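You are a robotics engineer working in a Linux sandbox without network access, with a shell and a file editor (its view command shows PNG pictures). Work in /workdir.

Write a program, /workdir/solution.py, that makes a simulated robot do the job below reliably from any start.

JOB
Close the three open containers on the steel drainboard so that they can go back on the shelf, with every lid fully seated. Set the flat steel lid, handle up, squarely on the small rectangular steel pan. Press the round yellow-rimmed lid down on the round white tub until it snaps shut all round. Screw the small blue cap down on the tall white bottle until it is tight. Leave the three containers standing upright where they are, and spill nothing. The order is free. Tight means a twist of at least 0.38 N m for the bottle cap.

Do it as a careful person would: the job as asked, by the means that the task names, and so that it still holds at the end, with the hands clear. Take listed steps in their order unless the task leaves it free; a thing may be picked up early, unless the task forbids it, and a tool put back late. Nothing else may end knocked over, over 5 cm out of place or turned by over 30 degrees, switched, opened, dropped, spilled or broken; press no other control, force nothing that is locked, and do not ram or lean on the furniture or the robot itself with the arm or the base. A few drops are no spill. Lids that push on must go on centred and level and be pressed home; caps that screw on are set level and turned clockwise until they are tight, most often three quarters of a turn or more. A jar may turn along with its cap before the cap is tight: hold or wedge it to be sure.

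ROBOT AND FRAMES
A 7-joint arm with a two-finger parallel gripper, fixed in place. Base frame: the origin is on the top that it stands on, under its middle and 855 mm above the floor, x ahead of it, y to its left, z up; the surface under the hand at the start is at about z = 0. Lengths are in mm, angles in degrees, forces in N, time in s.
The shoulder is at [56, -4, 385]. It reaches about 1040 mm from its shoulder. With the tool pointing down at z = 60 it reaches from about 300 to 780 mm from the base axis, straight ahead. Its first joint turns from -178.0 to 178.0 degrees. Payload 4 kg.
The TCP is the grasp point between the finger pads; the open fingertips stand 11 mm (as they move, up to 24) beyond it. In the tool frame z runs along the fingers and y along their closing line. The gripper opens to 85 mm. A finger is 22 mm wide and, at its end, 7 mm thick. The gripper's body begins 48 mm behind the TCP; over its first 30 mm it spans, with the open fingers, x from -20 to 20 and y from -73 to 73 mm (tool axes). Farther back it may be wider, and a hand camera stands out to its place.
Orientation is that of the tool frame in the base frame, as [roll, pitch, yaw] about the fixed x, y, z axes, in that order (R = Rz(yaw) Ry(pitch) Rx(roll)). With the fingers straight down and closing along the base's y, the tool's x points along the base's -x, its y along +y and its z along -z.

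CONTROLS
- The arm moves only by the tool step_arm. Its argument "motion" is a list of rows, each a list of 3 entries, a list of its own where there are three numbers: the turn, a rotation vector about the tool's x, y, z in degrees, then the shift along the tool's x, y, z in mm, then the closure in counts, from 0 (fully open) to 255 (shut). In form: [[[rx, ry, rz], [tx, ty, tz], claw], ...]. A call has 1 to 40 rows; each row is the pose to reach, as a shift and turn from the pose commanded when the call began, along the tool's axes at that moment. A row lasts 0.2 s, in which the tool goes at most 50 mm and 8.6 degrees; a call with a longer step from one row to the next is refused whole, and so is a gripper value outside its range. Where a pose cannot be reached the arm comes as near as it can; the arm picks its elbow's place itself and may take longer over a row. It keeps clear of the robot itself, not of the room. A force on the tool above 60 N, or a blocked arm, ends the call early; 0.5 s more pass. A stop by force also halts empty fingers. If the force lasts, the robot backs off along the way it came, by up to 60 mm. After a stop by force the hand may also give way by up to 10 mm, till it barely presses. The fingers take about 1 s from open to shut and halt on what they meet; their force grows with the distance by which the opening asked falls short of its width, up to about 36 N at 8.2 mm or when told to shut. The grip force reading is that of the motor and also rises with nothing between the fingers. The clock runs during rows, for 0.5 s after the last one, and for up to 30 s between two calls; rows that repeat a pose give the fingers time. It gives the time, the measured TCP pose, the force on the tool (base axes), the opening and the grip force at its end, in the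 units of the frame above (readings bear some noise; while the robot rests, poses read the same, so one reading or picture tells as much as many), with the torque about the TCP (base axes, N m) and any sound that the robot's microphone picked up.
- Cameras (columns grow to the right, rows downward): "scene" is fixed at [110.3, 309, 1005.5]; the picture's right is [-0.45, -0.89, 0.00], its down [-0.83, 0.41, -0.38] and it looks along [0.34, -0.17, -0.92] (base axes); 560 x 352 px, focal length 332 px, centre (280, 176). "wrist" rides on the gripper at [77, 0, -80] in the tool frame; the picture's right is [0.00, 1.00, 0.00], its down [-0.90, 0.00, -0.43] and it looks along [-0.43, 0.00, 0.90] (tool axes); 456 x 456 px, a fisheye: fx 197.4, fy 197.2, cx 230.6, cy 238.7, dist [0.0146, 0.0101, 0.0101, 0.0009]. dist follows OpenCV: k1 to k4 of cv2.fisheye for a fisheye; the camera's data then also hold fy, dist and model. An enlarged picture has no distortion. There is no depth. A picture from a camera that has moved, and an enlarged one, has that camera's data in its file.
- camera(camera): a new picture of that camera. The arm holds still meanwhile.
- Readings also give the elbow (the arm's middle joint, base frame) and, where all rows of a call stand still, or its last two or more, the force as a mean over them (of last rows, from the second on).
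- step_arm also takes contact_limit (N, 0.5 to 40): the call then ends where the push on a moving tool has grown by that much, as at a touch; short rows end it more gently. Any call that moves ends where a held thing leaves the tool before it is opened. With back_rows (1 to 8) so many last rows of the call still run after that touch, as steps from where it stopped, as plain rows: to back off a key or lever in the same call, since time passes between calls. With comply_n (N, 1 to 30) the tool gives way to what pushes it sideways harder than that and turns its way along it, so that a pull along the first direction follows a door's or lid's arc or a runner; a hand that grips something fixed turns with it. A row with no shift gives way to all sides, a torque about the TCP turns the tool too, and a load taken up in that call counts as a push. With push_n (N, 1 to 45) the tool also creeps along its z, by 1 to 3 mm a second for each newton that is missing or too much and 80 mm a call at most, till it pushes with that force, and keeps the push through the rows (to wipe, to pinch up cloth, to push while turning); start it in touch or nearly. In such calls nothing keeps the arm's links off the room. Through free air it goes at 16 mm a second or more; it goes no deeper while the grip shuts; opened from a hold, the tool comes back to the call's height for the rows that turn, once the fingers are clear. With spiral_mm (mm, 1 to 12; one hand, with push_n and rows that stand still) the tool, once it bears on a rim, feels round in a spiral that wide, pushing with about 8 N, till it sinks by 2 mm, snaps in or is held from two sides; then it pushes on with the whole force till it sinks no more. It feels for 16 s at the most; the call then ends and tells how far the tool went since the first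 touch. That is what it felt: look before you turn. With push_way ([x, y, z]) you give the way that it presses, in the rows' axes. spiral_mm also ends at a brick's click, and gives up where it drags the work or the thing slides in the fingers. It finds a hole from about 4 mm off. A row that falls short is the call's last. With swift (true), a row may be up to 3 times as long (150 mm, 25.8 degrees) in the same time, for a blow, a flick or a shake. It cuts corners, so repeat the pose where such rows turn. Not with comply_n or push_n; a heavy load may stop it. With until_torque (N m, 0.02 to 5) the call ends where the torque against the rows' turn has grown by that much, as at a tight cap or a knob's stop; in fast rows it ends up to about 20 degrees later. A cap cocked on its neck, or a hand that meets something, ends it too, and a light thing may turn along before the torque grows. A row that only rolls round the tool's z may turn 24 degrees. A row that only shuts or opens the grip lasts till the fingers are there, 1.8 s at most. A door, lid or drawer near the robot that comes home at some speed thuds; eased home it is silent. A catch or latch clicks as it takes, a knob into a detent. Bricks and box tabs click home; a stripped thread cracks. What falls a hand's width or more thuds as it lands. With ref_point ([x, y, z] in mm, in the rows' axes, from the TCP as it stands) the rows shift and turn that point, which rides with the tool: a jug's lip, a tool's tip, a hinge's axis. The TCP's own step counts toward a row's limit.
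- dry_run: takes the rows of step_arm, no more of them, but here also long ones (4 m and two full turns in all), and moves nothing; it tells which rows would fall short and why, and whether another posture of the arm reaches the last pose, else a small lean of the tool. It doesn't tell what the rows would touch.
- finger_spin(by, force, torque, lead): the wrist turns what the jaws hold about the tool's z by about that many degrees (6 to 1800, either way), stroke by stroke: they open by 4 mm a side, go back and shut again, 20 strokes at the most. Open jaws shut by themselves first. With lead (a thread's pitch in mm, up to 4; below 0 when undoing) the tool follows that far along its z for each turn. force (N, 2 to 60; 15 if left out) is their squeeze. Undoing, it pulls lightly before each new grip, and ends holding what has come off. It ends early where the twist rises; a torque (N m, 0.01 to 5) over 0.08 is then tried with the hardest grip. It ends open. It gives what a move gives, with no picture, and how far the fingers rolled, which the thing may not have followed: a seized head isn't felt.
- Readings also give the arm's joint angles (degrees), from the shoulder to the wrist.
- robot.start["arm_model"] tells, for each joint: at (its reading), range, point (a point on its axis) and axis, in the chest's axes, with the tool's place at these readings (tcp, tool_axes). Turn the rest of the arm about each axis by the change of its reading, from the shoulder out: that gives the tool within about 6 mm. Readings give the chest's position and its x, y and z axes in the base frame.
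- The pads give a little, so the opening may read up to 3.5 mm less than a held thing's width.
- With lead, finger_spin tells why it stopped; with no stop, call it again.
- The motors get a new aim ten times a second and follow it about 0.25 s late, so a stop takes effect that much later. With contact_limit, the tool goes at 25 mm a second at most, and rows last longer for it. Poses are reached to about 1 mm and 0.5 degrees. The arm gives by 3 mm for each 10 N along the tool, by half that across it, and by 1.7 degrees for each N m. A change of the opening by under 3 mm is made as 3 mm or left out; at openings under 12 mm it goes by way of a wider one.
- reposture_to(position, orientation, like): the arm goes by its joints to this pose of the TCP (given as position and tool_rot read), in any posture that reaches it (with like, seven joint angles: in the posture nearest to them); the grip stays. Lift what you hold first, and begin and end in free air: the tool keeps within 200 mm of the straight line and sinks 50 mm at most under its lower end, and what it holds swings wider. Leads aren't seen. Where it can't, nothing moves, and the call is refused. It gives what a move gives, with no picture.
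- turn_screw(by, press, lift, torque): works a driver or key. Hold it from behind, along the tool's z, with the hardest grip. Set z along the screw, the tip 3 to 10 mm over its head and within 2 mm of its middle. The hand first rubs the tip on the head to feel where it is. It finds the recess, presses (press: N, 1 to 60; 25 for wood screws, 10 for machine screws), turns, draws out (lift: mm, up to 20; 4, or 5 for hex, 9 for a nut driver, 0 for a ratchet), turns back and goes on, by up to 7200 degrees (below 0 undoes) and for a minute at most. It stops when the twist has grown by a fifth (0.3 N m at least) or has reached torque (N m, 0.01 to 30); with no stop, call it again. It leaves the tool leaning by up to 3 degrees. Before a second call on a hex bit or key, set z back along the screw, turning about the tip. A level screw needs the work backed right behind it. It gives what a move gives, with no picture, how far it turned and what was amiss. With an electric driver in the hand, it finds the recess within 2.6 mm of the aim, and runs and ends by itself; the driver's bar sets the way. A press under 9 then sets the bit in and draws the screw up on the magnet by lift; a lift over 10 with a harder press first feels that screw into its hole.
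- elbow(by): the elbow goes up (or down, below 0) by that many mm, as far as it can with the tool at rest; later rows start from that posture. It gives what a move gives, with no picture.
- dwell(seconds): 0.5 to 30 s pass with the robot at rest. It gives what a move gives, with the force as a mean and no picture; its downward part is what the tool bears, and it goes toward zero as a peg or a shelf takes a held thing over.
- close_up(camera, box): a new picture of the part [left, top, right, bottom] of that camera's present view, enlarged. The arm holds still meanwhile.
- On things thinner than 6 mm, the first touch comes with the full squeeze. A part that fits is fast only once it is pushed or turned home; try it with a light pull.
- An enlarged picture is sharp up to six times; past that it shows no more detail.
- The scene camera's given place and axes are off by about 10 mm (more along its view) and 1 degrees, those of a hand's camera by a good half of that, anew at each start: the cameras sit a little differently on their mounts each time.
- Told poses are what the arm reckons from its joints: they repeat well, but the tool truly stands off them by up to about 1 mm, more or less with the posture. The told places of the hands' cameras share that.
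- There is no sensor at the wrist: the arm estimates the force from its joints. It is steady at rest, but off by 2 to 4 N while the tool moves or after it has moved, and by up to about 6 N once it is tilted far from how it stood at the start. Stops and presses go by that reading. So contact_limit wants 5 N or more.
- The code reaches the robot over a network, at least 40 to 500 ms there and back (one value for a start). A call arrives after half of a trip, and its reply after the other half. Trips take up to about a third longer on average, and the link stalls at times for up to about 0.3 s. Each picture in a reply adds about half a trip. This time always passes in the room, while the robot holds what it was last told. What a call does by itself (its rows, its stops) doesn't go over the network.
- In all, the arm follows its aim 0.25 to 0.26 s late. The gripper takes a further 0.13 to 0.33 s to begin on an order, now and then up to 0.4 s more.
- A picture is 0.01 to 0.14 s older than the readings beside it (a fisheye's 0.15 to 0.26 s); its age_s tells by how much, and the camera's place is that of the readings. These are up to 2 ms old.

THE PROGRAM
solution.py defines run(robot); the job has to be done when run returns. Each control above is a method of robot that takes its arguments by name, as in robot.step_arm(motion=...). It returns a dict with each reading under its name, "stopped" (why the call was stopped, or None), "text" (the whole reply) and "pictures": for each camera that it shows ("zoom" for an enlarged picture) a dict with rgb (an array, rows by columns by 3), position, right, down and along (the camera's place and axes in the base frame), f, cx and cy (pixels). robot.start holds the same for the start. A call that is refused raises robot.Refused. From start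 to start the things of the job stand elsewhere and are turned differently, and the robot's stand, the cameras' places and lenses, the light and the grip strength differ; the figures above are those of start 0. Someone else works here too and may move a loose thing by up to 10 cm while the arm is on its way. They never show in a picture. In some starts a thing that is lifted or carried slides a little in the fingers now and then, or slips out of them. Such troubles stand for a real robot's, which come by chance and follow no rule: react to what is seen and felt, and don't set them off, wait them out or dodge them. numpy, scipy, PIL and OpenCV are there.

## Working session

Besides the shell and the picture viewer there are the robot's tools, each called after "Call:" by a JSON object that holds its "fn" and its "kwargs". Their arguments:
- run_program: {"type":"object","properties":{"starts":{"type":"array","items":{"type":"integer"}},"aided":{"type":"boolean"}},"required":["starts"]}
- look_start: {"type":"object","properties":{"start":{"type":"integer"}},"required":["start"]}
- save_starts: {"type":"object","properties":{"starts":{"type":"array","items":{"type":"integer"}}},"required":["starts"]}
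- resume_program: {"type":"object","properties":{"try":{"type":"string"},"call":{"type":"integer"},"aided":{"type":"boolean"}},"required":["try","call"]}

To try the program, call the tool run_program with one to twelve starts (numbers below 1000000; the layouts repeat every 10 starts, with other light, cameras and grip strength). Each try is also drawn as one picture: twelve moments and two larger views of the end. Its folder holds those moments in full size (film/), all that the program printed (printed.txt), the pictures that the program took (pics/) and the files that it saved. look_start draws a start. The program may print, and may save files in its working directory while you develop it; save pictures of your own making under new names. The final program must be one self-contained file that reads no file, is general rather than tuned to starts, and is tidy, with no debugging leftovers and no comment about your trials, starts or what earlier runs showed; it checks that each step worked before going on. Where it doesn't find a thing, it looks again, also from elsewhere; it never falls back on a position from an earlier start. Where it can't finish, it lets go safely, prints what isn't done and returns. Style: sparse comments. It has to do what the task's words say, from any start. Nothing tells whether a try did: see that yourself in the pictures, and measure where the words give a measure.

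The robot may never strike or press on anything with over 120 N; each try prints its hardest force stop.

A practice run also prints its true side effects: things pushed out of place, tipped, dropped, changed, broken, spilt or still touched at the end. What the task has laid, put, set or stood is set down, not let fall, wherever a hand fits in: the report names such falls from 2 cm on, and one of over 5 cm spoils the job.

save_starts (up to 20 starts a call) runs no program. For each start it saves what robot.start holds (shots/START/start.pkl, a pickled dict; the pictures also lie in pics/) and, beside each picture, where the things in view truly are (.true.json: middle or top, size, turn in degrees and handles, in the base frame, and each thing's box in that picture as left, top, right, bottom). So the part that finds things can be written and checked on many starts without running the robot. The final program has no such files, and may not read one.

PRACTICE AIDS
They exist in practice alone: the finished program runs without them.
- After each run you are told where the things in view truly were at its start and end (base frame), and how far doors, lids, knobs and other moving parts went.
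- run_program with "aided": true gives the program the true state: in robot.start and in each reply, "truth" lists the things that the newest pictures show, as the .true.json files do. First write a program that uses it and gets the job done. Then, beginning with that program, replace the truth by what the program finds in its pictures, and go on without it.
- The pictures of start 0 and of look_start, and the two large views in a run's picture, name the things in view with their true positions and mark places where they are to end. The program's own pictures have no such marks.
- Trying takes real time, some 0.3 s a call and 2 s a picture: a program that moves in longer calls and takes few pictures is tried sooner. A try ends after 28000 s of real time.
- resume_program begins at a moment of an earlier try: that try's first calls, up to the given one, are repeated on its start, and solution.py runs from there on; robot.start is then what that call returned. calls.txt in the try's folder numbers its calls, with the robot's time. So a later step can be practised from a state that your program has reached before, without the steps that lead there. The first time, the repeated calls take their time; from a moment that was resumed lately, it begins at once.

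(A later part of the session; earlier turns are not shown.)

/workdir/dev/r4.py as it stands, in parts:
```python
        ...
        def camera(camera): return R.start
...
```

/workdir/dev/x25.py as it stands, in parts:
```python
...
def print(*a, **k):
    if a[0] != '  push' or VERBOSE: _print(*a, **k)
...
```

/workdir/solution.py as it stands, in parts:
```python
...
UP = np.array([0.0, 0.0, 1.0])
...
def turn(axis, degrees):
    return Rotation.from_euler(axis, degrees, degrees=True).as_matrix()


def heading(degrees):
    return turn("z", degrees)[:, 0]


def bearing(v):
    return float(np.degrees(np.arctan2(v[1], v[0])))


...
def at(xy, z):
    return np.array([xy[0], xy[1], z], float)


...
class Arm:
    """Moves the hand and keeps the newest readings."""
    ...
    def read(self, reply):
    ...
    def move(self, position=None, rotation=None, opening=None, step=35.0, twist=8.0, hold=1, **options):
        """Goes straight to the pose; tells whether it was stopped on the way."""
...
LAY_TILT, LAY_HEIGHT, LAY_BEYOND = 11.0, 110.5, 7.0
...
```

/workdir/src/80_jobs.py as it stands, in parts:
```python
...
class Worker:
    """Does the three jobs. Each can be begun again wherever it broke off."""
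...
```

View /tmp/a.png

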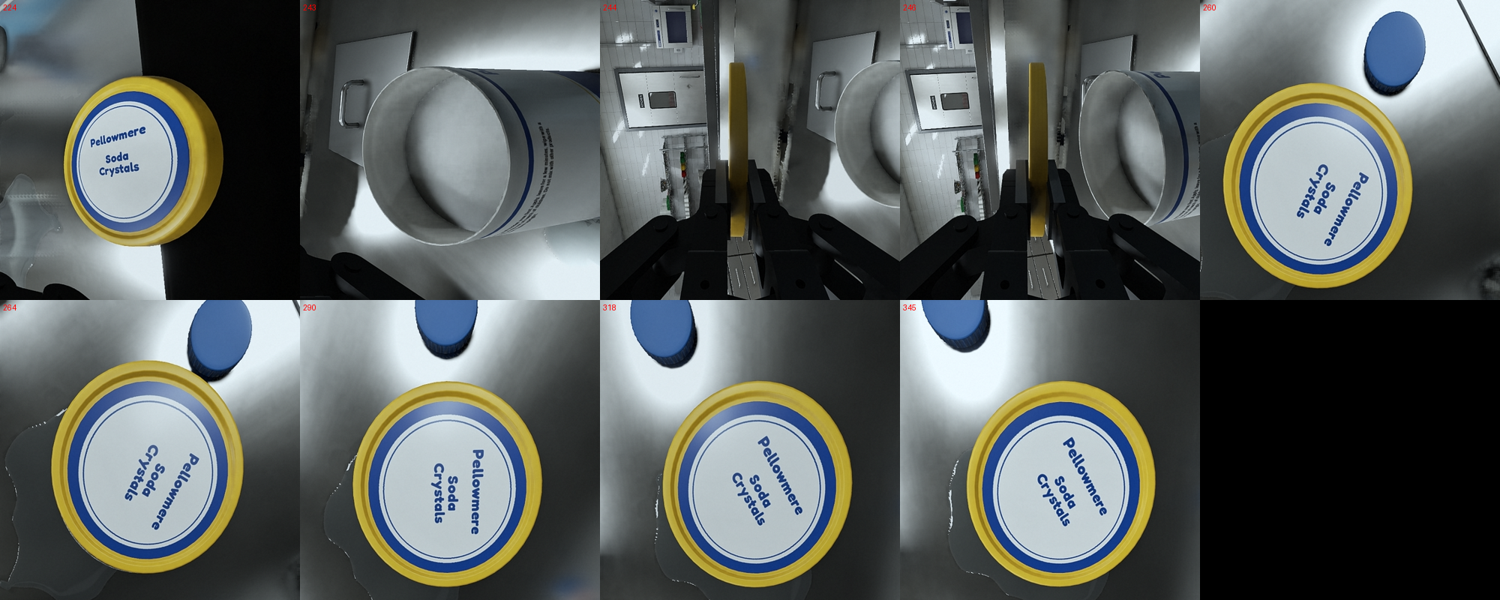

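```bash
cd /workdir && for r in 047 048 049 064; do for d in $(ls -d runs/${r}_start*); do [ -f $d/trace.txt ] && echo "${d##*/}: $(grep -E '== laid' $d/trace.txt | cut -c10-90 | tr '\n' ' ') | $(grep -E '^slope' $d/trace.txt | cut -c7-20 | tr -d ' \n' | sed 's/\]\[/] [/g')| $(grep 'in hand yellow' $d/trace.txt | tail -n1 | sed 's/.*shift//' | cut -c1-62)"; done; done | sed 's/_start/ /; s/  */ /g'
```

```text
047 1021: [ 0. 0. 107.] tilt 0 tub moved [-1.4 0.4 0. ] | [0.30.0.]| [-0.4 -0.5 -0.2] tilt 11 true 12 err [-1. 0. 0.6] w 9.2
047 20: [ 0. 0. 107.] tilt 0 tub moved [-2. -0. 0.] | [-0.20.10.| [-2. -0.4 0.8] tilt 11 true 11 err [-1.2 -1.2 1.1] w 9.3
047 23: [ 0.7 -0.7 110. ] tilt 3 tub moved [-2.8 -0. 0. ] | [-0.10.10.| [-1.4 1. 0.9] tilt 11 true 11 err [-0.2 -0. 1.1] w 9.1
047 24: [ -1. -0.3 107. ] tilt 0 tub moved [0. 0. 0.] | [-0.30.10.| [-0.5 -0.8 -0.4] tilt 11 true 13 err [-0.9 -0.6 -0.7] w 9.2
047 26: [ 1. -0. 110.] tilt 3 tub moved [-2. 0. 0.] | [0.2-2.10.[-0.10.20.| [-1. 0.2 -0.4] tilt 11 true 11 err [-1.2 -0.6 0.2] w 9.2
047 30: [ -1. -0. 107.] tilt 0 tub moved [-1. -0. 0.] | [-0.1-0.20.| [-1.6 -0.1 -0.2] tilt 11 true 12 err [-2.5 -1. 0.7] w 9.3
047 32: [ -0.3 1. 107. ] tilt 0 tub moved [-2.9 -0.8 0. ] | [0.-0.10.| [-1.9 -0.1 1.6] tilt 12 true 12 err [-2. -0.6 2.1] w 9.2
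047 37: | | 
047 38: [ 0. 0. 107.] tilt 0 tub moved [-2.2 -0.4 0. ] | [-0.-0.10.| [-0.6 0.4 -0.2] tilt 11 true 11 err [-1.3 0.5 0.1] w 9.2
047 41: [ 2.7 -0.7 110. ] tilt 4 tub moved [-6.2 -1.2 0. ] | [-0.9-2.0.[-0.-0.20.| [-2.2 0.6 0.5] tilt 11 true 11 err [-1.5 0.6 1.4] w 9.4
047 45: [ 1. 1. 110.] tilt 3 tub moved [-3. -1. 0.] | [-0.10.0.| [-0.9 -0.8 0.7] tilt 11 true 12 err [-0.9 -0.4 0.7] w 9.2
047 49: [ -1. 0. 107.] tilt 0 tub moved [-1. 0. 0.] | [-0.4-0.10.| [-2.3 -0.5 1.6] tilt 11 true 11 err [ 0.1 -0.6 0.6] w 9.2
048 1007: [ 11.3 1.4 110. ] tilt 6 tub moved [-12. -0.7 0. ] | [-2.20.80.[-1.80.80.[-1.61.20.[-2.1.0.] [-1.91.0.[-1.21.40.[0.10.10.]| [-1.8 -0.5 5. ] tilt 11 true 11 err [0.6 0.3 1.5] w 9.1
048 1008: [ 0. 0. 107.] tilt 0 tub moved [-1. -0. 0.] | [-0.0.10.| [0.7 0. 2.7] tilt 12 true 12 err [-0.5 -0.8 -0.5] w 9.1
048 1009: [ -1. 1. 107.] tilt 0 tub moved [0. 0. 0.] | [0.10.20.]| [0.4 0.1 2.8] tilt 15 true 16 err [ 0.1 1.1 -0.7] w 9.2
048 1016: [ 1. 0.3 110. ] tilt 3 tub moved [-3.4 1.1 0. ] | [0.30.30.]| [-0.5 -0.5 1.1] tilt 11 true 11 err [-1.5 -0.1 1.4] w 9.2
048 25: [ -0.5 0.9 110. ] tilt 3 tub moved [-0.9 -0.5 0. ] | [0.2-0.20.[0.1-0.20.| [-1. 0.6 0. ] tilt 11 true 11 err [-0.6 0.4 0.5] w 9.2
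048 31: [ 0. 0. 107.] tilt 0 tub moved [-2.2 -0.1 0. ] | [-0.10.0.| [-1.7 13. -2.3] tilt 11 true 11 err [-1.6 -0.2 0.5] w 9.5
048 32: [ 0. 0. 110.] tilt 4 tub moved [-0.9 -0.5 0. ] | [-1.7-1.60.[0.-0.10.| [ -0.1 -13.8 -2.7] tilt 10 true 12 err [0.3 0.6 0.1] w 9.6
048 33: [ 1.2 -0.7 110. ] tilt 3 tub moved [-1. -0.3 0. ] | [-0.30.0.| [-1.2 -0. -0.1] tilt 11 true 12 err [-0.1 -0. 0.6] w 9.2
048 34: [ 0. 0. 110.] tilt 3 tub moved [-1.9 -0.5 0. ] | [1.4-0.10.[-0.10.10.| [ 2.2 -0.2 0.7] tilt 11 true 13 err [-1.5 -0.9 0.2] w 9.2
048 35: [ 1. -1. 110.] tilt 4 tub moved [-3. 0. 0.] | [-2.50.50.[0.10.0.]| [-0.5 1.8 1.5] tilt 11 true 11 err [-0.7 0.2 1.7] w 9.2
048 37: [ -0.9 -0.5 107. ] tilt 0 tub moved [-2.7 0.7 0. ] | [-0.1-0.10.| [-0.7 -0.3 1.1] tilt 12 true 12 err [-1.7 -1.2 0.8] w 9.2
048 39: [ -1. -0. 107.] tilt 0 tub moved [-7. -0. 0.] | [-0.0.10.| [-1.3 1.9 -0.1] tilt 12 true 12 err [-1.3 1.1 0.1] w 9.2
049 1007: [ 0. 0. 107.] tilt 0 tub moved [-9.2 0.7 0. ] | [0.0.10.]| [ 1.3 -0.5 1.1] tilt 11 true 11 err [ 0.3 -0.1 1.9] w 9.1
049 1010: [ 2. 0. 110.] tilt 4 tub moved [-4. -1. 0.] | [0.8-0.10.| [-1.2 -0.4 1.8] tilt 11 true 11 err [-1.5 -0.3 1. ] w 9.1
049 1013: [ 0. 0. 107.] tilt 0 tub moved [-2.2 0.4 0. ] | [-0.10.10.| [-1.1 -0. 0.6] tilt 11 true 12 err [-0.9 0.4 1. ] w 9.2
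049 1014: [ 1. 0.3 110. ] tilt 3 tub moved [-4.1 -0.1 0. ] | [-2.3-0.20.[0.10.10.]| [-1.9 -1.7 3.7] tilt 11 true 14 err [-2.1 -2.3 1. ] w 9.3
049 1015: [ 1. -0. 107.] tilt 0 tub moved [-2. 0. 0.] | [-0.-0.20.| [-2. 1.6 0.3] tilt 11 true 11 err [ 0.5 -0.3 1.2] w 9.1
049 1017: [ 0. 0. 107.] tilt 0 tub moved [-2.2 -0.1 0. ] | [-0.1-0.10.| [-0.8 0.6 0.3] tilt 11 true 12 err [-0.2 0.6 1.7] w 9.2
049 1018: [ 1. 0. 110.] tilt 3 tub moved [-1. -0. 0.] | [-0.3-0.10.| [-1.8 0.9 3.1] tilt 11 true 11 err [-0.8 -0.3 0.5] w 9.2
049 1019: | | 
049 1022: [ 0. 0. 107.] tilt 0 tub moved [-3.9 -1. 0. ] | [0.20.10.]| [-1.8 1. 2.6] tilt 11 true 11 err [-2.3 0.4 2.5] w 9.3
049 1061: [ 0.9 0.5 107. ] tilt 0 tub moved [-4. -1.2 0. ] | [0.10.10.]| [-2.8 -0. 1.8] tilt 11 true 12 err [-2.1 -0.3 1.5] w 9.2
049 25: [ 1. 1. 110.] tilt 3 tub moved [-2. -1. 0.] | [-2.5-0.50.[-0.-0.10.| [-2.1 0.2 0.3] tilt 11 true 11 err [-1.2 0.4 0.4] w 9.2
049 34: [ 1.9 0.5 110. ] tilt 4 tub moved [-1.9 -0.5 0. ] | [-0.1.30.[-0.0.0.]| [-0.7 10. -1.7] tilt 11 true 12 err [-1. 0. -1.1] w 9.6
064 1019: [ 0. 0. 107.] tilt 0 tub moved [-2.2 -0.5 0. ] | [-0.10.10.| [-2.6 -0.4 1. ] tilt 11 true 12 err [-1.5 -0.6 0.4] w 9.1
064 1022: [ 0. 0. 107.] tilt 0 tub moved [-3.9 -1. 0. ] | [0.0.30.]| [-5. 0.2 1.8] tilt 11 true 12 err [-2.7 -0.2 1.4] w 9.3
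064 1061: [ 0. 0. 107.] tilt 0 tub moved [-3.1 -0.6 0. ] | [-0.3-0.10.| [-3.2 0.3 1.6] tilt 11 true 12 err [-2.2 -0.3 2.5] w 9.2
064 34: [ 2.2 -0.4 110. ] tilt 4 tub moved [-5.1 -0.3 0. ] | [1.0.10.] [-0.-0.10.| [-0.9 -0.2 -0.3] tilt 11 true 13 err [-0.7 -1.4 -0.1] w 9.2
064 41: [ -0.5 0.9 107. ] tilt 0 tub moved [-0.9 -0.5 0. ] | [0.2-0.10.| [ -0.6 -12.1 -2.6] tilt 11 true 12 err [-1.3 0.2 0.5] w 9.
064 50: [ 1. -0.3 110. ] tilt 4 tub moved [-3.4 -1.2 0. ] | [0.2-1.20.[-0.10.0.| [-2.6 -0.1 1.2] tilt 10 true 11 err [-2.5 -0.6 1.8] w 9.3
064 53: [ 1.9 0.5 110. ] tilt 3 tub moved [-4.1 -0.1 0. ] | [0.70.10.]| [-0.8 -0.3 3. ] tilt 11 true 11 err [-0.4 -1.3 2.5] w 9.2
064 55: [ 1. -0. 110.] tilt 3 tub moved [-3. -1. 0.] | [-1.2.10.[0.0.10.]| [-1.9 -0. 1. ] tilt 11 true 12 err [-1.6 -0.7 1.1] w 9.2
064 56: [ 2. 0. 110.] tilt 3 tub moved [-6. -0. 0.] | [0.4-2.30.[0.10.0.]| [-1.5 0.1 1.1] tilt 11 true 11 err [-1.9 -0.9 1.5] w 9.4
064 57: [ 0. 0. 107.] tilt 0 tub moved [-0.9 -0.5 0. ] | [0.1-0.10.| [-9.9 -1.1 -0.3] tilt 11 true 12 err [ 0.3 -1.7 -0.4] w 9.2
064 58: [ 1.4 0.4 110. ] tilt 3 tub moved [-4.5 0.3 0. ] | [0.-0.20.| [-1.3 -0.9 3.4] tilt 11 true 11 err [ 0.6 -0.7 0.5] w 9.4
064 59: [ 0. 0. 107.] tilt 0 tub moved [-7. -1. 0.] | [0.10.10.]| [-4.6 -0.3 4.8] tilt 11 true 12 err [-3.2 -1.9 4.3] w 9.2
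```

```bash
cd /workdir && cat dev/quick.py; ls dev; grep -n "def sideways" -A6 src/*.py
```

```text
# ---- dev (aided): truth instead of sight; runs experiment(w, robot)
import pickle, traceback, time
NAMES = {'blue cap': 'bottle cap', 'yellow lid': 'lid', 'bottle': 'pot detergent bottle', 'tub': 'soda crystals tub', 'pan': 'sixth size steel pan', 'steel lid': 'steel pan lid'}
np.set_printoptions(precision=1, suppress=True, linewidth=200)
_S = dict(truth={}, calls=0, time=0, last=None)
class _Proxy:
    def __init__(s, robot): s.robot = robot; s.start = robot.start; s.Refused = robot.Refused; s.note(robot.start)
    def note(s, r):
        _S['time'] = r.get('time', _S['time'])
        for t in r.get('truth', []) if r.get('pictures') else []: _S['truth'][t['name']] = t
    def __getattr__(s, name):
        def call(**k):
            r = getattr(s.robot, name)(**k); _S['calls'] += 1; s.note(r); _S['last'] = r
            heard = [l for l in r['text'].split('\n') if l.startswith('heard')]
            if heard or (r.get('stopped') and k.get('contact_limit', 9) > 6 and 'until_torque' not in k): print(f"  [{_S['calls']}] {name}", heard, str(r.get('stopped'))[:110], r.get('position'), r.get('width'))
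            return r
        return call
def TR(thing, cam='wrist'):
    if cam: _S['robot'].camera(camera=cam)
    return _S['truth'].get(NAMES[thing.name])
def _pose(thing):
    t = _S['truth'].get(NAMES[thing.name]); return None if t is None else np.array([*t['centre'][:2], t['yaw'] * thing.square], float)
def _survey(self):
    space = self.space
    rooms = [np.r_[(turn('z', a) @ [-x, -y, 0])[:2], a] for x, y, a in ((-648, 146, 0), (-648, 196, 0), (-598, 146, 0), (-598, 146, -45), (-598, 196, -45))]
    space.room = min(rooms, key=lambda r: np.linalg.norm((r - space.room) * (1, 1, 5))); space.surveyed = False
    self.arm.rise(330)
    for place, yaw, lean in [(None, 0, 0)] + SURVEY:
        with suppress(NoRoom):
          if place: self.arm.travel([[(space.to_base(place), downward(space.room[2] + yaw + more) @ turn("y", -lean))] for more in (-30, 0, 30)])
        _S['robot'].camera(camera='scene'); _S['robot'].camera(camera='wrist')
        if all(_pose(t) is not None for t in space.things): break
    for t in space.things: t.pose = _pose(t)
    space.surveyed = True; self.calibrated = True
Scout.survey = _survey
Scout.real_sight = Scout.sight
def _sight(self, thing, *a, **k):
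    _S['robot'].camera(camera='wrist'); return _pose(thing)
Scout.sight = _sight
Scout.bottle_strayed = lambda *a: False
def run(robot):
    try:
        _S['robot'] = robot = _Proxy(robot); w = Worker(robot); w.scout.survey(); experiment(w, robot)
    except Exception: traceback.print_exc(file=__import__('sys').stdout)
    print('calls', _S['calls'], 'time', _S['time'])
b1.py
b2.py
base.py
build.sh
c1.py
c2.py
c3.py
c4.py
c5.py
c6.py
cal.pkl
d1.py
d2.py
d3.py
d4.py
e1.py
e10.py
e2.py
e3.py
e4.py
e5.py
e6.py
e7.py
e8.py
e9.py
final_v1.py
final_v2.py
g.sh
h1.py
h2.py
h3.py
h4.py
h5.py
h6.py
h7.py
kin.py
l1.py
l2.py
layouts.py
lib.py
mock.py
mont.py
n1.py
n2.py
o1.py
o2.py
o3.py
p1.py
pk.py
quick.py
r1.py
r2.py
r3.py
r4.py
r5.py
r6.py
r7.py
s1.py
startblob.py
top.py
v1.py
v2.py
wrap.py
x1.py
x2.py
x20.py
x21.py
x22.py
x23.py
x24.py
x25.py
x3.py
x30.py
x4.py
x5.py
x6.py
src/10_head.py:58:def sideways(yaw, side, pitch=0.0):
src/10_head.py-59-    """Fingers along the heading yaw, one above the other; side is the sign of the tool's y."""
src/10_head.py-60-    frame = turn("z", yaw) @ turn("y", pitch)
src/10_head.py-61-    y, z = side * frame[:, 2], frame[:, 0]
src/10_head.py-62-    return np.column_stack([np.cross(y, z), y, z])
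src/10_head.py-63-
src/10_head.py-64-
```

```bash
cd /workdir && sed -n 228,266p runs/068_start3660/calls.txt | tr '\n' ';'; echo; cat dev/startblob.py | cut -c1-200 | head -20; sed -n 1,25p dev/x22.py | cut -c1-220; cat runs/068_start3660/pics/246_zoom.json | tr -d '\n ' | cut -c1-500
```

```text
228 491.0 s step_arm;229 494.1 s step_arm;230 495.4 s step_arm;231 496.9 s step_arm;232 500.0 s step_arm;233 501.4 s step_arm;234 505.5 s step_arm;235 506.8 s step_arm;236 508.2 s step_arm;237 512.7 s step_arm;238 514.1 s step_arm;239 518.2 s step_arm;240 519.5 s step_arm;241 520.9 s step_arm;242 524.1 s step_arm;243 525.5 s step_arm;244 528.8 s step_arm;245 532.4 s step_arm;246 534.9 s step_arm;247 536.9 s step_arm;248 540.9 s reposture_to;249 542.3 s step_arm;250 542.8 s close_up;251 544.6 s step_arm;252 546.0 s step_arm;253 547.3 s step_arm;254 549.1 s step_arm;255 550.5 s step_arm;256 553.5 s step_arm;257 554.9 s step_arm;258 557.8 s step_arm;259 559.2 s step_arm;260 563.3 s step_arm;261 567.3 s step_arm;262 568.6 s step_arm;263 572.7 s step_arm;264 575.9 s step_arm;265 577.4 s step_arm;266 580.7 s step_arm;
START = b'\x80\x04\x95\x10\x04\x00\x00\x00\x00\x00\x00}\x94(\x8c\tarm_model\x94}\x94(\x8c\x02at\x94]\x94(G\xc0H \x00\x00\x00\x00\x00G@-\x8a=p\xa3\xd7\nG\xc0T\xd9\x99\x99\x99\x99\x9aG@X\xe9\x99\x99\x99

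np.set_printoptions(precision=1, suppress=True, linewidth=200)
class Kinematics:
    def __init__(self, start): pass
def run(robot):
    import traceback
    try: experiment(robot)
    except Exception: traceback.print_exc(file=__import__('sys').stdout)
def experiment(robot):
    start = dict(robot.start)
    arm = Arm(robot, None); arm.opening = 35
    w = Worker.__new__(Worker); w.arm = arm
    T = {}
    def truth():
        for cam in ('wrist', 'scene'):
            t = {x['name']: x for x in robot.camera(camera=cam)['truth']}
            if 'bottle cap' in t and 'pot detergent bottle' in t: break
        T.update(t); c, b = T['bottle cap'], T['pot detergent bottle']
        return b['yaw'] - c['yaw'], b['yaw'], np.array(c['centre'], float)
    r0, b0, c0 = truth(); yaw0 = bearing(-arm.rotation[:, 2]); print('yaw0', yaw0, c0)
    def ang(r): return wrap(r - r0) + START
    def press(yaw, opening, strokes, P=53, roll=0, lean=82, swift=False, ahead=0, twist=8.0):
        r, b, c = truth(); top = at(c, CAP_DOWN)
        tool = downward(yaw) @ turn('y', lean) @ turn('z', roll)
        place = top - tool @ (-11, 0, 23 - ahead)
{"position":[418.9,23.0,182.6],"right":[-0.0006,-0.156,-0.9877],"down":[-0.9023,-0.4259,0.0679],"along":[-0.4313,0.8912,-0.1404],"f":358.8,"cx":182.6,"cy":201.1,"age_s":0.224}
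```

```bash
cd /workdir && grep -v step_arm runs/068_start3660/calls.txt | sed -n '/^1[5-9][0-9] /,/^34[0-9] /p' | sed 's/reposture_to/R/; s/close_up/ZOOM/; s/ s / /' | tr '\n' ';'; echo; sed -n 200,226p runs/068_start3660/calls.txt | sed 's/ s / /'| tr '\n' ';'
```

```text
154 336.4 ZOOM;160 354.4 R;163 357.6 ZOOM;164 360.6 R;167 364.0 ZOOM;171 373.2 ZOOM;177 389.2 R;181 394.0 ZOOM;182 394.7 ZOOM;184 400.8 R;185 402.9 R;186 405.2 R;187 407.9 R;189 409.8 ZOOM;202 442.4 R;206 446.9 ZOOM;207 447.6 ZOOM;209 452.2 ZOOM;218 473.7 R;219 476.3 R;220 478.9 R;222 480.9 ZOOM;223 484.1 R;226 487.3 ZOOM;248 540.9 R;250 542.8 ZOOM;272 595.9 R;276 600.6 ZOOM;299 657.1 R;301 659.1 ZOOM;341 760.5 R;
200 437.9 step_arm;201 439.2 step_arm;202 442.4 reposture_to;203 443.8 step_arm;204 445.1 step_arm;205 446.5 step_arm;206 446.9 close_up;207 447.6 close_up;208 451.7 step_arm;209 452.2 close_up;210 455.1 step_arm;211 458.0 step_arm;212 460.4 step_arm;213 462.6 step_arm;214 464.3 step_arm;215 466.1 step_arm;216 467.7 step_arm;217 469.2 step_arm;218 473.7 reposture_to;219 476.3 reposture_to;220 478.9 reposture_to;221 480.3 step_arm;222 480.9 close_up;223 484.1 reposture_to;224 485.5 step_arm;225 486.9 step_arm;226 487.3 close_up;
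```

```bash
cd /workdir && cat > dev/x31.py <<'E'

np.set_printoptions(precision=1, suppress=True, linewidth=200)
class Kinematics:
    def __init__(self, start): pass
def run(robot):
    import traceback
    try: experiment(robot)
    except Exception: traceback.print_exc(file=__import__('sys').stdout)
def experiment(robot):
    arm = Arm(robot, None); arm.opening = 0; arm.load = np.zeros((1, 4))
    yaw = bearing(arm.rotation[:, 2]); F = turn('z', yaw); T = {}
    def truth(tag):
        for cam in ('wrist', 'scene'):
            r = robot.camera(camera=cam); t = {x['name']: x for x in r['truth']}; T.update(t)
            if 'lid' in t and 'soda crystals tub' in t: break
        l, b = T['lid'], T['soda crystals tub']; T.setdefault('o', at(b['centre'], 0))
        print(tag, 'tcp', (arm.position - T['o']) @ F, 'lid', (l['centre'] - T['o']) @ F, l['tilt'], 'tub', (b['centre'] - T['o']) @ F, b['tilt'], 'f', arm.force @ F, 'w', arm.width, arm.stopped and arm.stopped[:40])
    print('pitch', np.degrees(np.arcsin(arm.rotation[2, 2])), 'side', arm.rotation[2, 1], 'roll', np.degrees(np.arcsin(arm.rotation[2, 0])))
    truth('start')
    variant(arm, truth, yaw)
E
cat > /tmp/v.py <<'E'
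def variant(arm, truth, yaw):
    arm.move(arm.position - 17 * UP, step=2, contact_limit=6); truth('down')
    arm.move(arm.position - (LAY_BEYOND + 2) * heading(yaw), step=1.5); truth('back')
    arm.move(opening=16, hold=3); truth('open')
    arm.move(arm.position - 49 * arm.rotation[:, 2], step=50, hold=2); truth('out')
E
cat src/*.py dev/x31.py /tmp/v.py > solution.py
```

```text
(no output)
```

Call:
{"fn": "resume_program", "kwargs": {"try": "068_start3660", "call": 210, "aided": true}}

```text
start 3660: the program ran to its end; ended at 468 s after 9 calls; force stops 0; side effects: none; picture: runs/069_start3660/film.png
truly, at the start (base frame, mm): steel pan lid middle [305.0, 373.0, 18.0], turned -171.0 degrees; sixth size steel pan middle [574.0, 312.0, 33.0], turned -85.0 degrees; soda crystals tub middle [386.0, 177.0, 54.0], turned 112.0 degrees; pot detergent bottle middle [591.0, 80.0, 119.0], turned -173.0 degrees
truly, at the end (base frame, mm): steel pan lid middle [305.0, 373.0, 18.0], turned -171.0 degrees; sixth size steel pan middle [574.0, 312.0, 33.0], turned -85.0 degrees; soda crystals tub middle [339.0, 149.0, 54.0], turned 115.0 degrees; pot detergent bottle middle [591.0, 80.0, 119.0], turned -173.0 degrees; lid middle [339.0, 150.0, 110.0], turned -60.0 degrees; bottle cap middle [280.0, 230.0, 9.0], turned -90.0 degrees; left mixer hot tap middle [635.0, -280.0, 158.0], turned to 0.0 degrees (shut 0.0, open 120.0); left swing spout middle [573.0, -332.0, 201.0], turned to -38.0 degrees (shut -70.0, open 70.0)
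truly, parts that move: left swing spout turns from -70 (shut) to 70 (open) degrees: -38 at the start, -38 to -38 on the way, -38 at the end; left mixer hot tap turns from 0 (shut) to 120 (open) degrees: 0 at the start, 0 to 0 on the way, 0 at the end; left mixer cold tap turns from 0 (shut) to 120 (open) degrees: 0 at the start, 0 to 0 on the way, 0 at the end
pitch -8.99998617835394 side -0.9876868362601502 roll -0.1
start tcp [-51.5  -5.2 143.8] lid [  6.  -4. 133.] 11 tub [ 0.  0. 54.] 0 f [-0.5  1.   1.1] w 9.3 None
down tcp [-51.4  -4.9 126.7] lid [  6.  -3. 116.] 11 tub [ 0.  0. 54.] 0 f [-1.3  1.2  1.2] w 9.3 None
back tcp [-60.1  -5.3 126.9] lid [ -3.  -4. 116.] 11 tub [-5. -3. 54.] 0 f [ 1.7  1.  -0.5] w 9.3 None
open tcp [-60.3  -5.5 128.8] lid [ -3.  -4. 116.] 10 tub [-5. -3. 54.] 0 f [-0.2  1.3  2.9] w 15.2 None
out tcp [-109.1   -5.1  134.7] lid [ -4.  -3. 110.] 3 tub [-5. -3. 54.] 0 f [-0.3  0.1  0.1] w 16.1 None
```

```bash
cd /workdir && cat > /tmp/v.py <<'E'
def variant(arm, truth, yaw):
    arm.move(opening=16, hold=3); truth('open')
    arm.move(arm.position - 49 * arm.rotation[:, 2], step=50, hold=2); truth('out')
    arm.move(opening=0); truth('shut')
E
cat src/*.py dev/x31.py /tmp/v.py > solution.py
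```

```text
(no output)
```

Call:
{"fn": "resume_program", "kwargs": {"try": "068_start3660", "call": 212, "aided": true}}

```text
start 3660: the program ran to its end; ended at 469 s after 7 calls; force stops 0; side effects: none; picture: runs/070_start3660/film.png
truly, at the start (base frame, mm): steel pan lid middle [305.0, 373.0, 18.0], turned -171.0 degrees; sixth size steel pan middle [574.0, 312.0, 33.0], turned -85.0 degrees; soda crystals tub middle [386.0, 177.0, 54.0], turned 112.0 degrees; pot detergent bottle middle [591.0, 80.0, 119.0], turned -173.0 degrees
truly, at the end (base frame, mm): steel pan lid middle [305.0, 373.0, 18.0], turned -171.0 degrees; sixth size steel pan middle [574.0, 312.0, 33.0], turned -85.0 degrees; soda crystals tub middle [339.0, 149.0, 54.0], turned 115.0 degrees; pot detergent bottle middle [591.0, 80.0, 119.0], turned -173.0 degrees; lid middle [338.0, 149.0, 107.0], turned -60.0 degrees; bottle cap middle [280.0, 230.0, 9.0], turned -90.0 degrees; left mixer hot tap middle [635.0, -280.0, 158.0], turned to 0.0 degrees (shut 0.0, open 120.0); left swing spout middle [573.0, -332.0, 201.0], turned to -38.0 degrees (shut -70.0, open 70.0)
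truly, parts that move: left mixer hot tap turns from 0 (shut) to 120 (open) degrees: 0 at the start, 0 to 0 on the way, 0 at the end; left swing spout turns from -70 (shut) to 70 (open) degrees: -38 at the start, -38 to -38 on the way, -38 at the end
pitch -8.799945961810119 side -0.9882223608210715 roll -0.19999999999999996
start tcp [-55.5  -1.8 126.5] lid [  2.  -0. 116.] 11 tub [ 0.  0. 54.] 0 f [ 2.6  1.9 -0.5] w 9.3 None
open tcp [-56.4  -2.2 127.9] lid [  1.  -0. 116.] 10 tub [ 0.  0. 54.] 0 f [0.8 1.1 1.5] w 15.5 None
out tcp [-105.2   -1.8  133.7] lid [  0.   1. 107.] 0 tub [ 0.  0. 54.] 0 f [-1.6  0.4 -0.1] w 16.1 None
shut tcp [-105.    -1.6  133.9] lid [  0.   1. 107.] 0 tub [ 0.  0. 54.] 0 f [-1.  -0.2  0.1] w 0.0 None
```

```bash
cd /workdir && sed -i "s/^    truth('start')/    T['o'] = np.array([339., 149, 0])/" dev/x31.py && cat > /tmp/v.py <<'E'
def variant(arm, truth, yaw):
    arm.move(opening=16, hold=3); print(arm.position, arm.width, arm.force)
    arm.move(arm.position - 49 * arm.rotation[:, 2], step=50, hold=2); print(arm.position, arm.width, arm.force)
    truth('out')
E
cat src/*.py dev/x31.py /tmp/v.py > solution.py
```

```text
(no output)
```

Call:
{"fn": "resume_program", "kwargs": {"try": "068_start3660", "call": 212, "aided": true}}

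```text
start 3660: the program ran to its end; ended at 465 s after 3 calls; force stops 0; side effects: none; picture: runs/071_start3660/film.png
truly, at the start (base frame, mm): steel pan lid middle [305.0, 373.0, 18.0], turned -171.0 degrees; sixth size steel pan middle [574.0, 312.0, 33.0], turned -85.0 degrees; soda crystals tub middle [386.0, 177.0, 54.0], turned 112.0 degrees; pot detergent bottle middle [591.0, 80.0, 119.0], turned -173.0 degrees
truly, at the end (base frame, mm): steel pan lid middle [305.0, 373.0, 18.0], turned -171.0 degrees; sixth size steel pan middle [574.0, 312.0, 33.0], turned -85.0 degrees; soda crystals tub middle [338.0, 138.0, 54.0], turned 117.0 degrees; pot detergent bottle middle [591.0, 80.0, 119.0], turned -173.0 degrees; lid middle [337.0, 141.0, 110.0], turned -57.0 degrees; bottle cap middle [280.0, 230.0, 9.0], turned -90.0 degrees; left mixer hot tap middle [635.0, -280.0, 158.0], turned to 0.0 degrees (shut 0.0, open 120.0); left swing spout middle [573.0, -332.0, 201.0], turned to -38.0 degrees (shut -70.0, open 70.0)
truly, parts that move: left mixer hot tap turns from 0 (shut) to 120 (open) degrees: 0 at the start, 0 to 0 on the way, 0 at the end; left swing spout turns from -70 (shut) to 70 (open) degrees: -38 at the start, -38 to -38 on the way, -38 at the end
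pitch -8.799945961810119 side -0.9882223608210715 roll -0.19999999999999996
[341.4  92.4 127.8] 15.5 [-1.4  0.4  2.2]
[341.1  44.8 133.5] 16.1 [-1.3 -0.3  0.8]
out tcp [-104.2   -1.7  133.5] lid [ -8.   2. 110.] 5 tub [-11.   1.  54.] 0 f [-0.3  1.3  0.8] w 16.1 None
```

```bash
cd /workdir && cat > /tmp/v.py <<'E'
def variant(arm, truth, yaw):
    arm.move(arm.position + 4 * UP, opening=16, hold=3); print(arm.position, arm.width, arm.force)
    for k in range(5):
        arm.move(arm.position - 7 * arm.rotation[:, 2], step=3); truth(k)
E
cat src/*.py dev/x31.py /tmp/v.py > solution.py
```

```text
(no output)
```

Call:
{"fn": "resume_program", "kwargs": {"try": "068_start3660", "call": 212, "aided": true}}

```text
start 3660: the program ran to its end; ended at 475 s after 11 calls; force stops 0; side effects: none; picture: runs/072_start3660/film.png
truly, at the start (base frame, mm): steel pan lid middle [305.0, 373.0, 18.0], turned -171.0 degrees; sixth size steel pan middle [574.0, 312.0, 33.0], turned -85.0 degrees; soda crystals tub middle [386.0, 177.0, 54.0], turned 112.0 degrees; pot detergent bottle middle [591.0, 80.0, 119.0], turned -173.0 degrees
truly, at the end (base frame, mm): steel pan lid middle [305.0, 373.0, 18.0], turned -171.0 degrees; sixth size steel pan middle [574.0, 312.0, 33.0], turned -85.0 degrees; soda crystals tub middle [339.0, 147.0, 54.0], turned 115.0 degrees; pot detergent bottle middle [591.0, 80.0, 119.0], turned -173.0 degrees; lid middle [339.0, 147.0, 107.0], turned -62.0 degrees; bottle cap middle [280.0, 230.0, 9.0], turned -90.0 degrees; left mixer hot tap middle [635.0, -280.0, 158.0], turned to 0.0 degrees (shut 0.0, open 120.0)
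truly, parts that move: left mixer hot tap turns from 0 (shut) to 120 (open) degrees: 0 at the start, 0 to 0 on the way, 0 at the end
pitch -8.799945961810119 side -0.9882223608210715 roll -0.19999999999999996
[341.5  93.  130.6] 16.1 [-1.4  0.  -0.9]
0 tcp [-63.1  -2.1 131.9] lid [  1.  -1. 116.] 11 tub [-1. -1. 54.] 0 f [ 1.9  0.9 -0.1] w 16.1 None
1 tcp [-70.   -1.8 132.2] lid [  1.  -0. 116.] 11 tub [-1. -1. 54.] 0 f [ 1.   0.3 -1.4] w 16.1 None
2 tcp [-76.9  -2.1 133.7] lid [ -0.  -1. 116.] 11 tub [-2.  0. 54.] 0 f [0.3 0.3 0. ] w 16.1 None
3 tcp [-84.   -2.  134.3] lid [ -2.   0. 107.] 0 tub [-2.  0. 54.] 0 f [ 0.8  0.9 -0.2] w 16.1 None
4 tcp [-90.4  -2.1 135.6] lid [ -2.   0. 107.] 0 tub [-2.  0. 54.] 0 f [ 1.3 -0.4 -0.3] w 16.1 None
```

```bash
cd /workdir && python - <<'E'
p='src/80_jobs.py'
s=open(p).read()
old='''        arm.move(opening=16, hold=3)
        arm.heard_snap = False
        arm.move(arm.position - 49 * arm.rotation[:, 2], step=50, hold=2)      # briskly, or the tub is dragged along
'''
new='''        arm.move(arm.position + 4 * UP, opening=16, hold=3)      # the lower finger has to stay off the rim
        arm.heard_snap = False
        arm.move(arm.position - 49 * arm.rotation[:, 2], step=4)
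'''
assert old in s
open(p,'w').write(s.replace(old,new))
E
cat > dev/x32.py <<'E'

Worker.close_pan = Worker.close_bottle = lambda self: None
E
cat src/*.py dev/wrap.py dev/x32.py > solution.py
```

```text
(no output)
```

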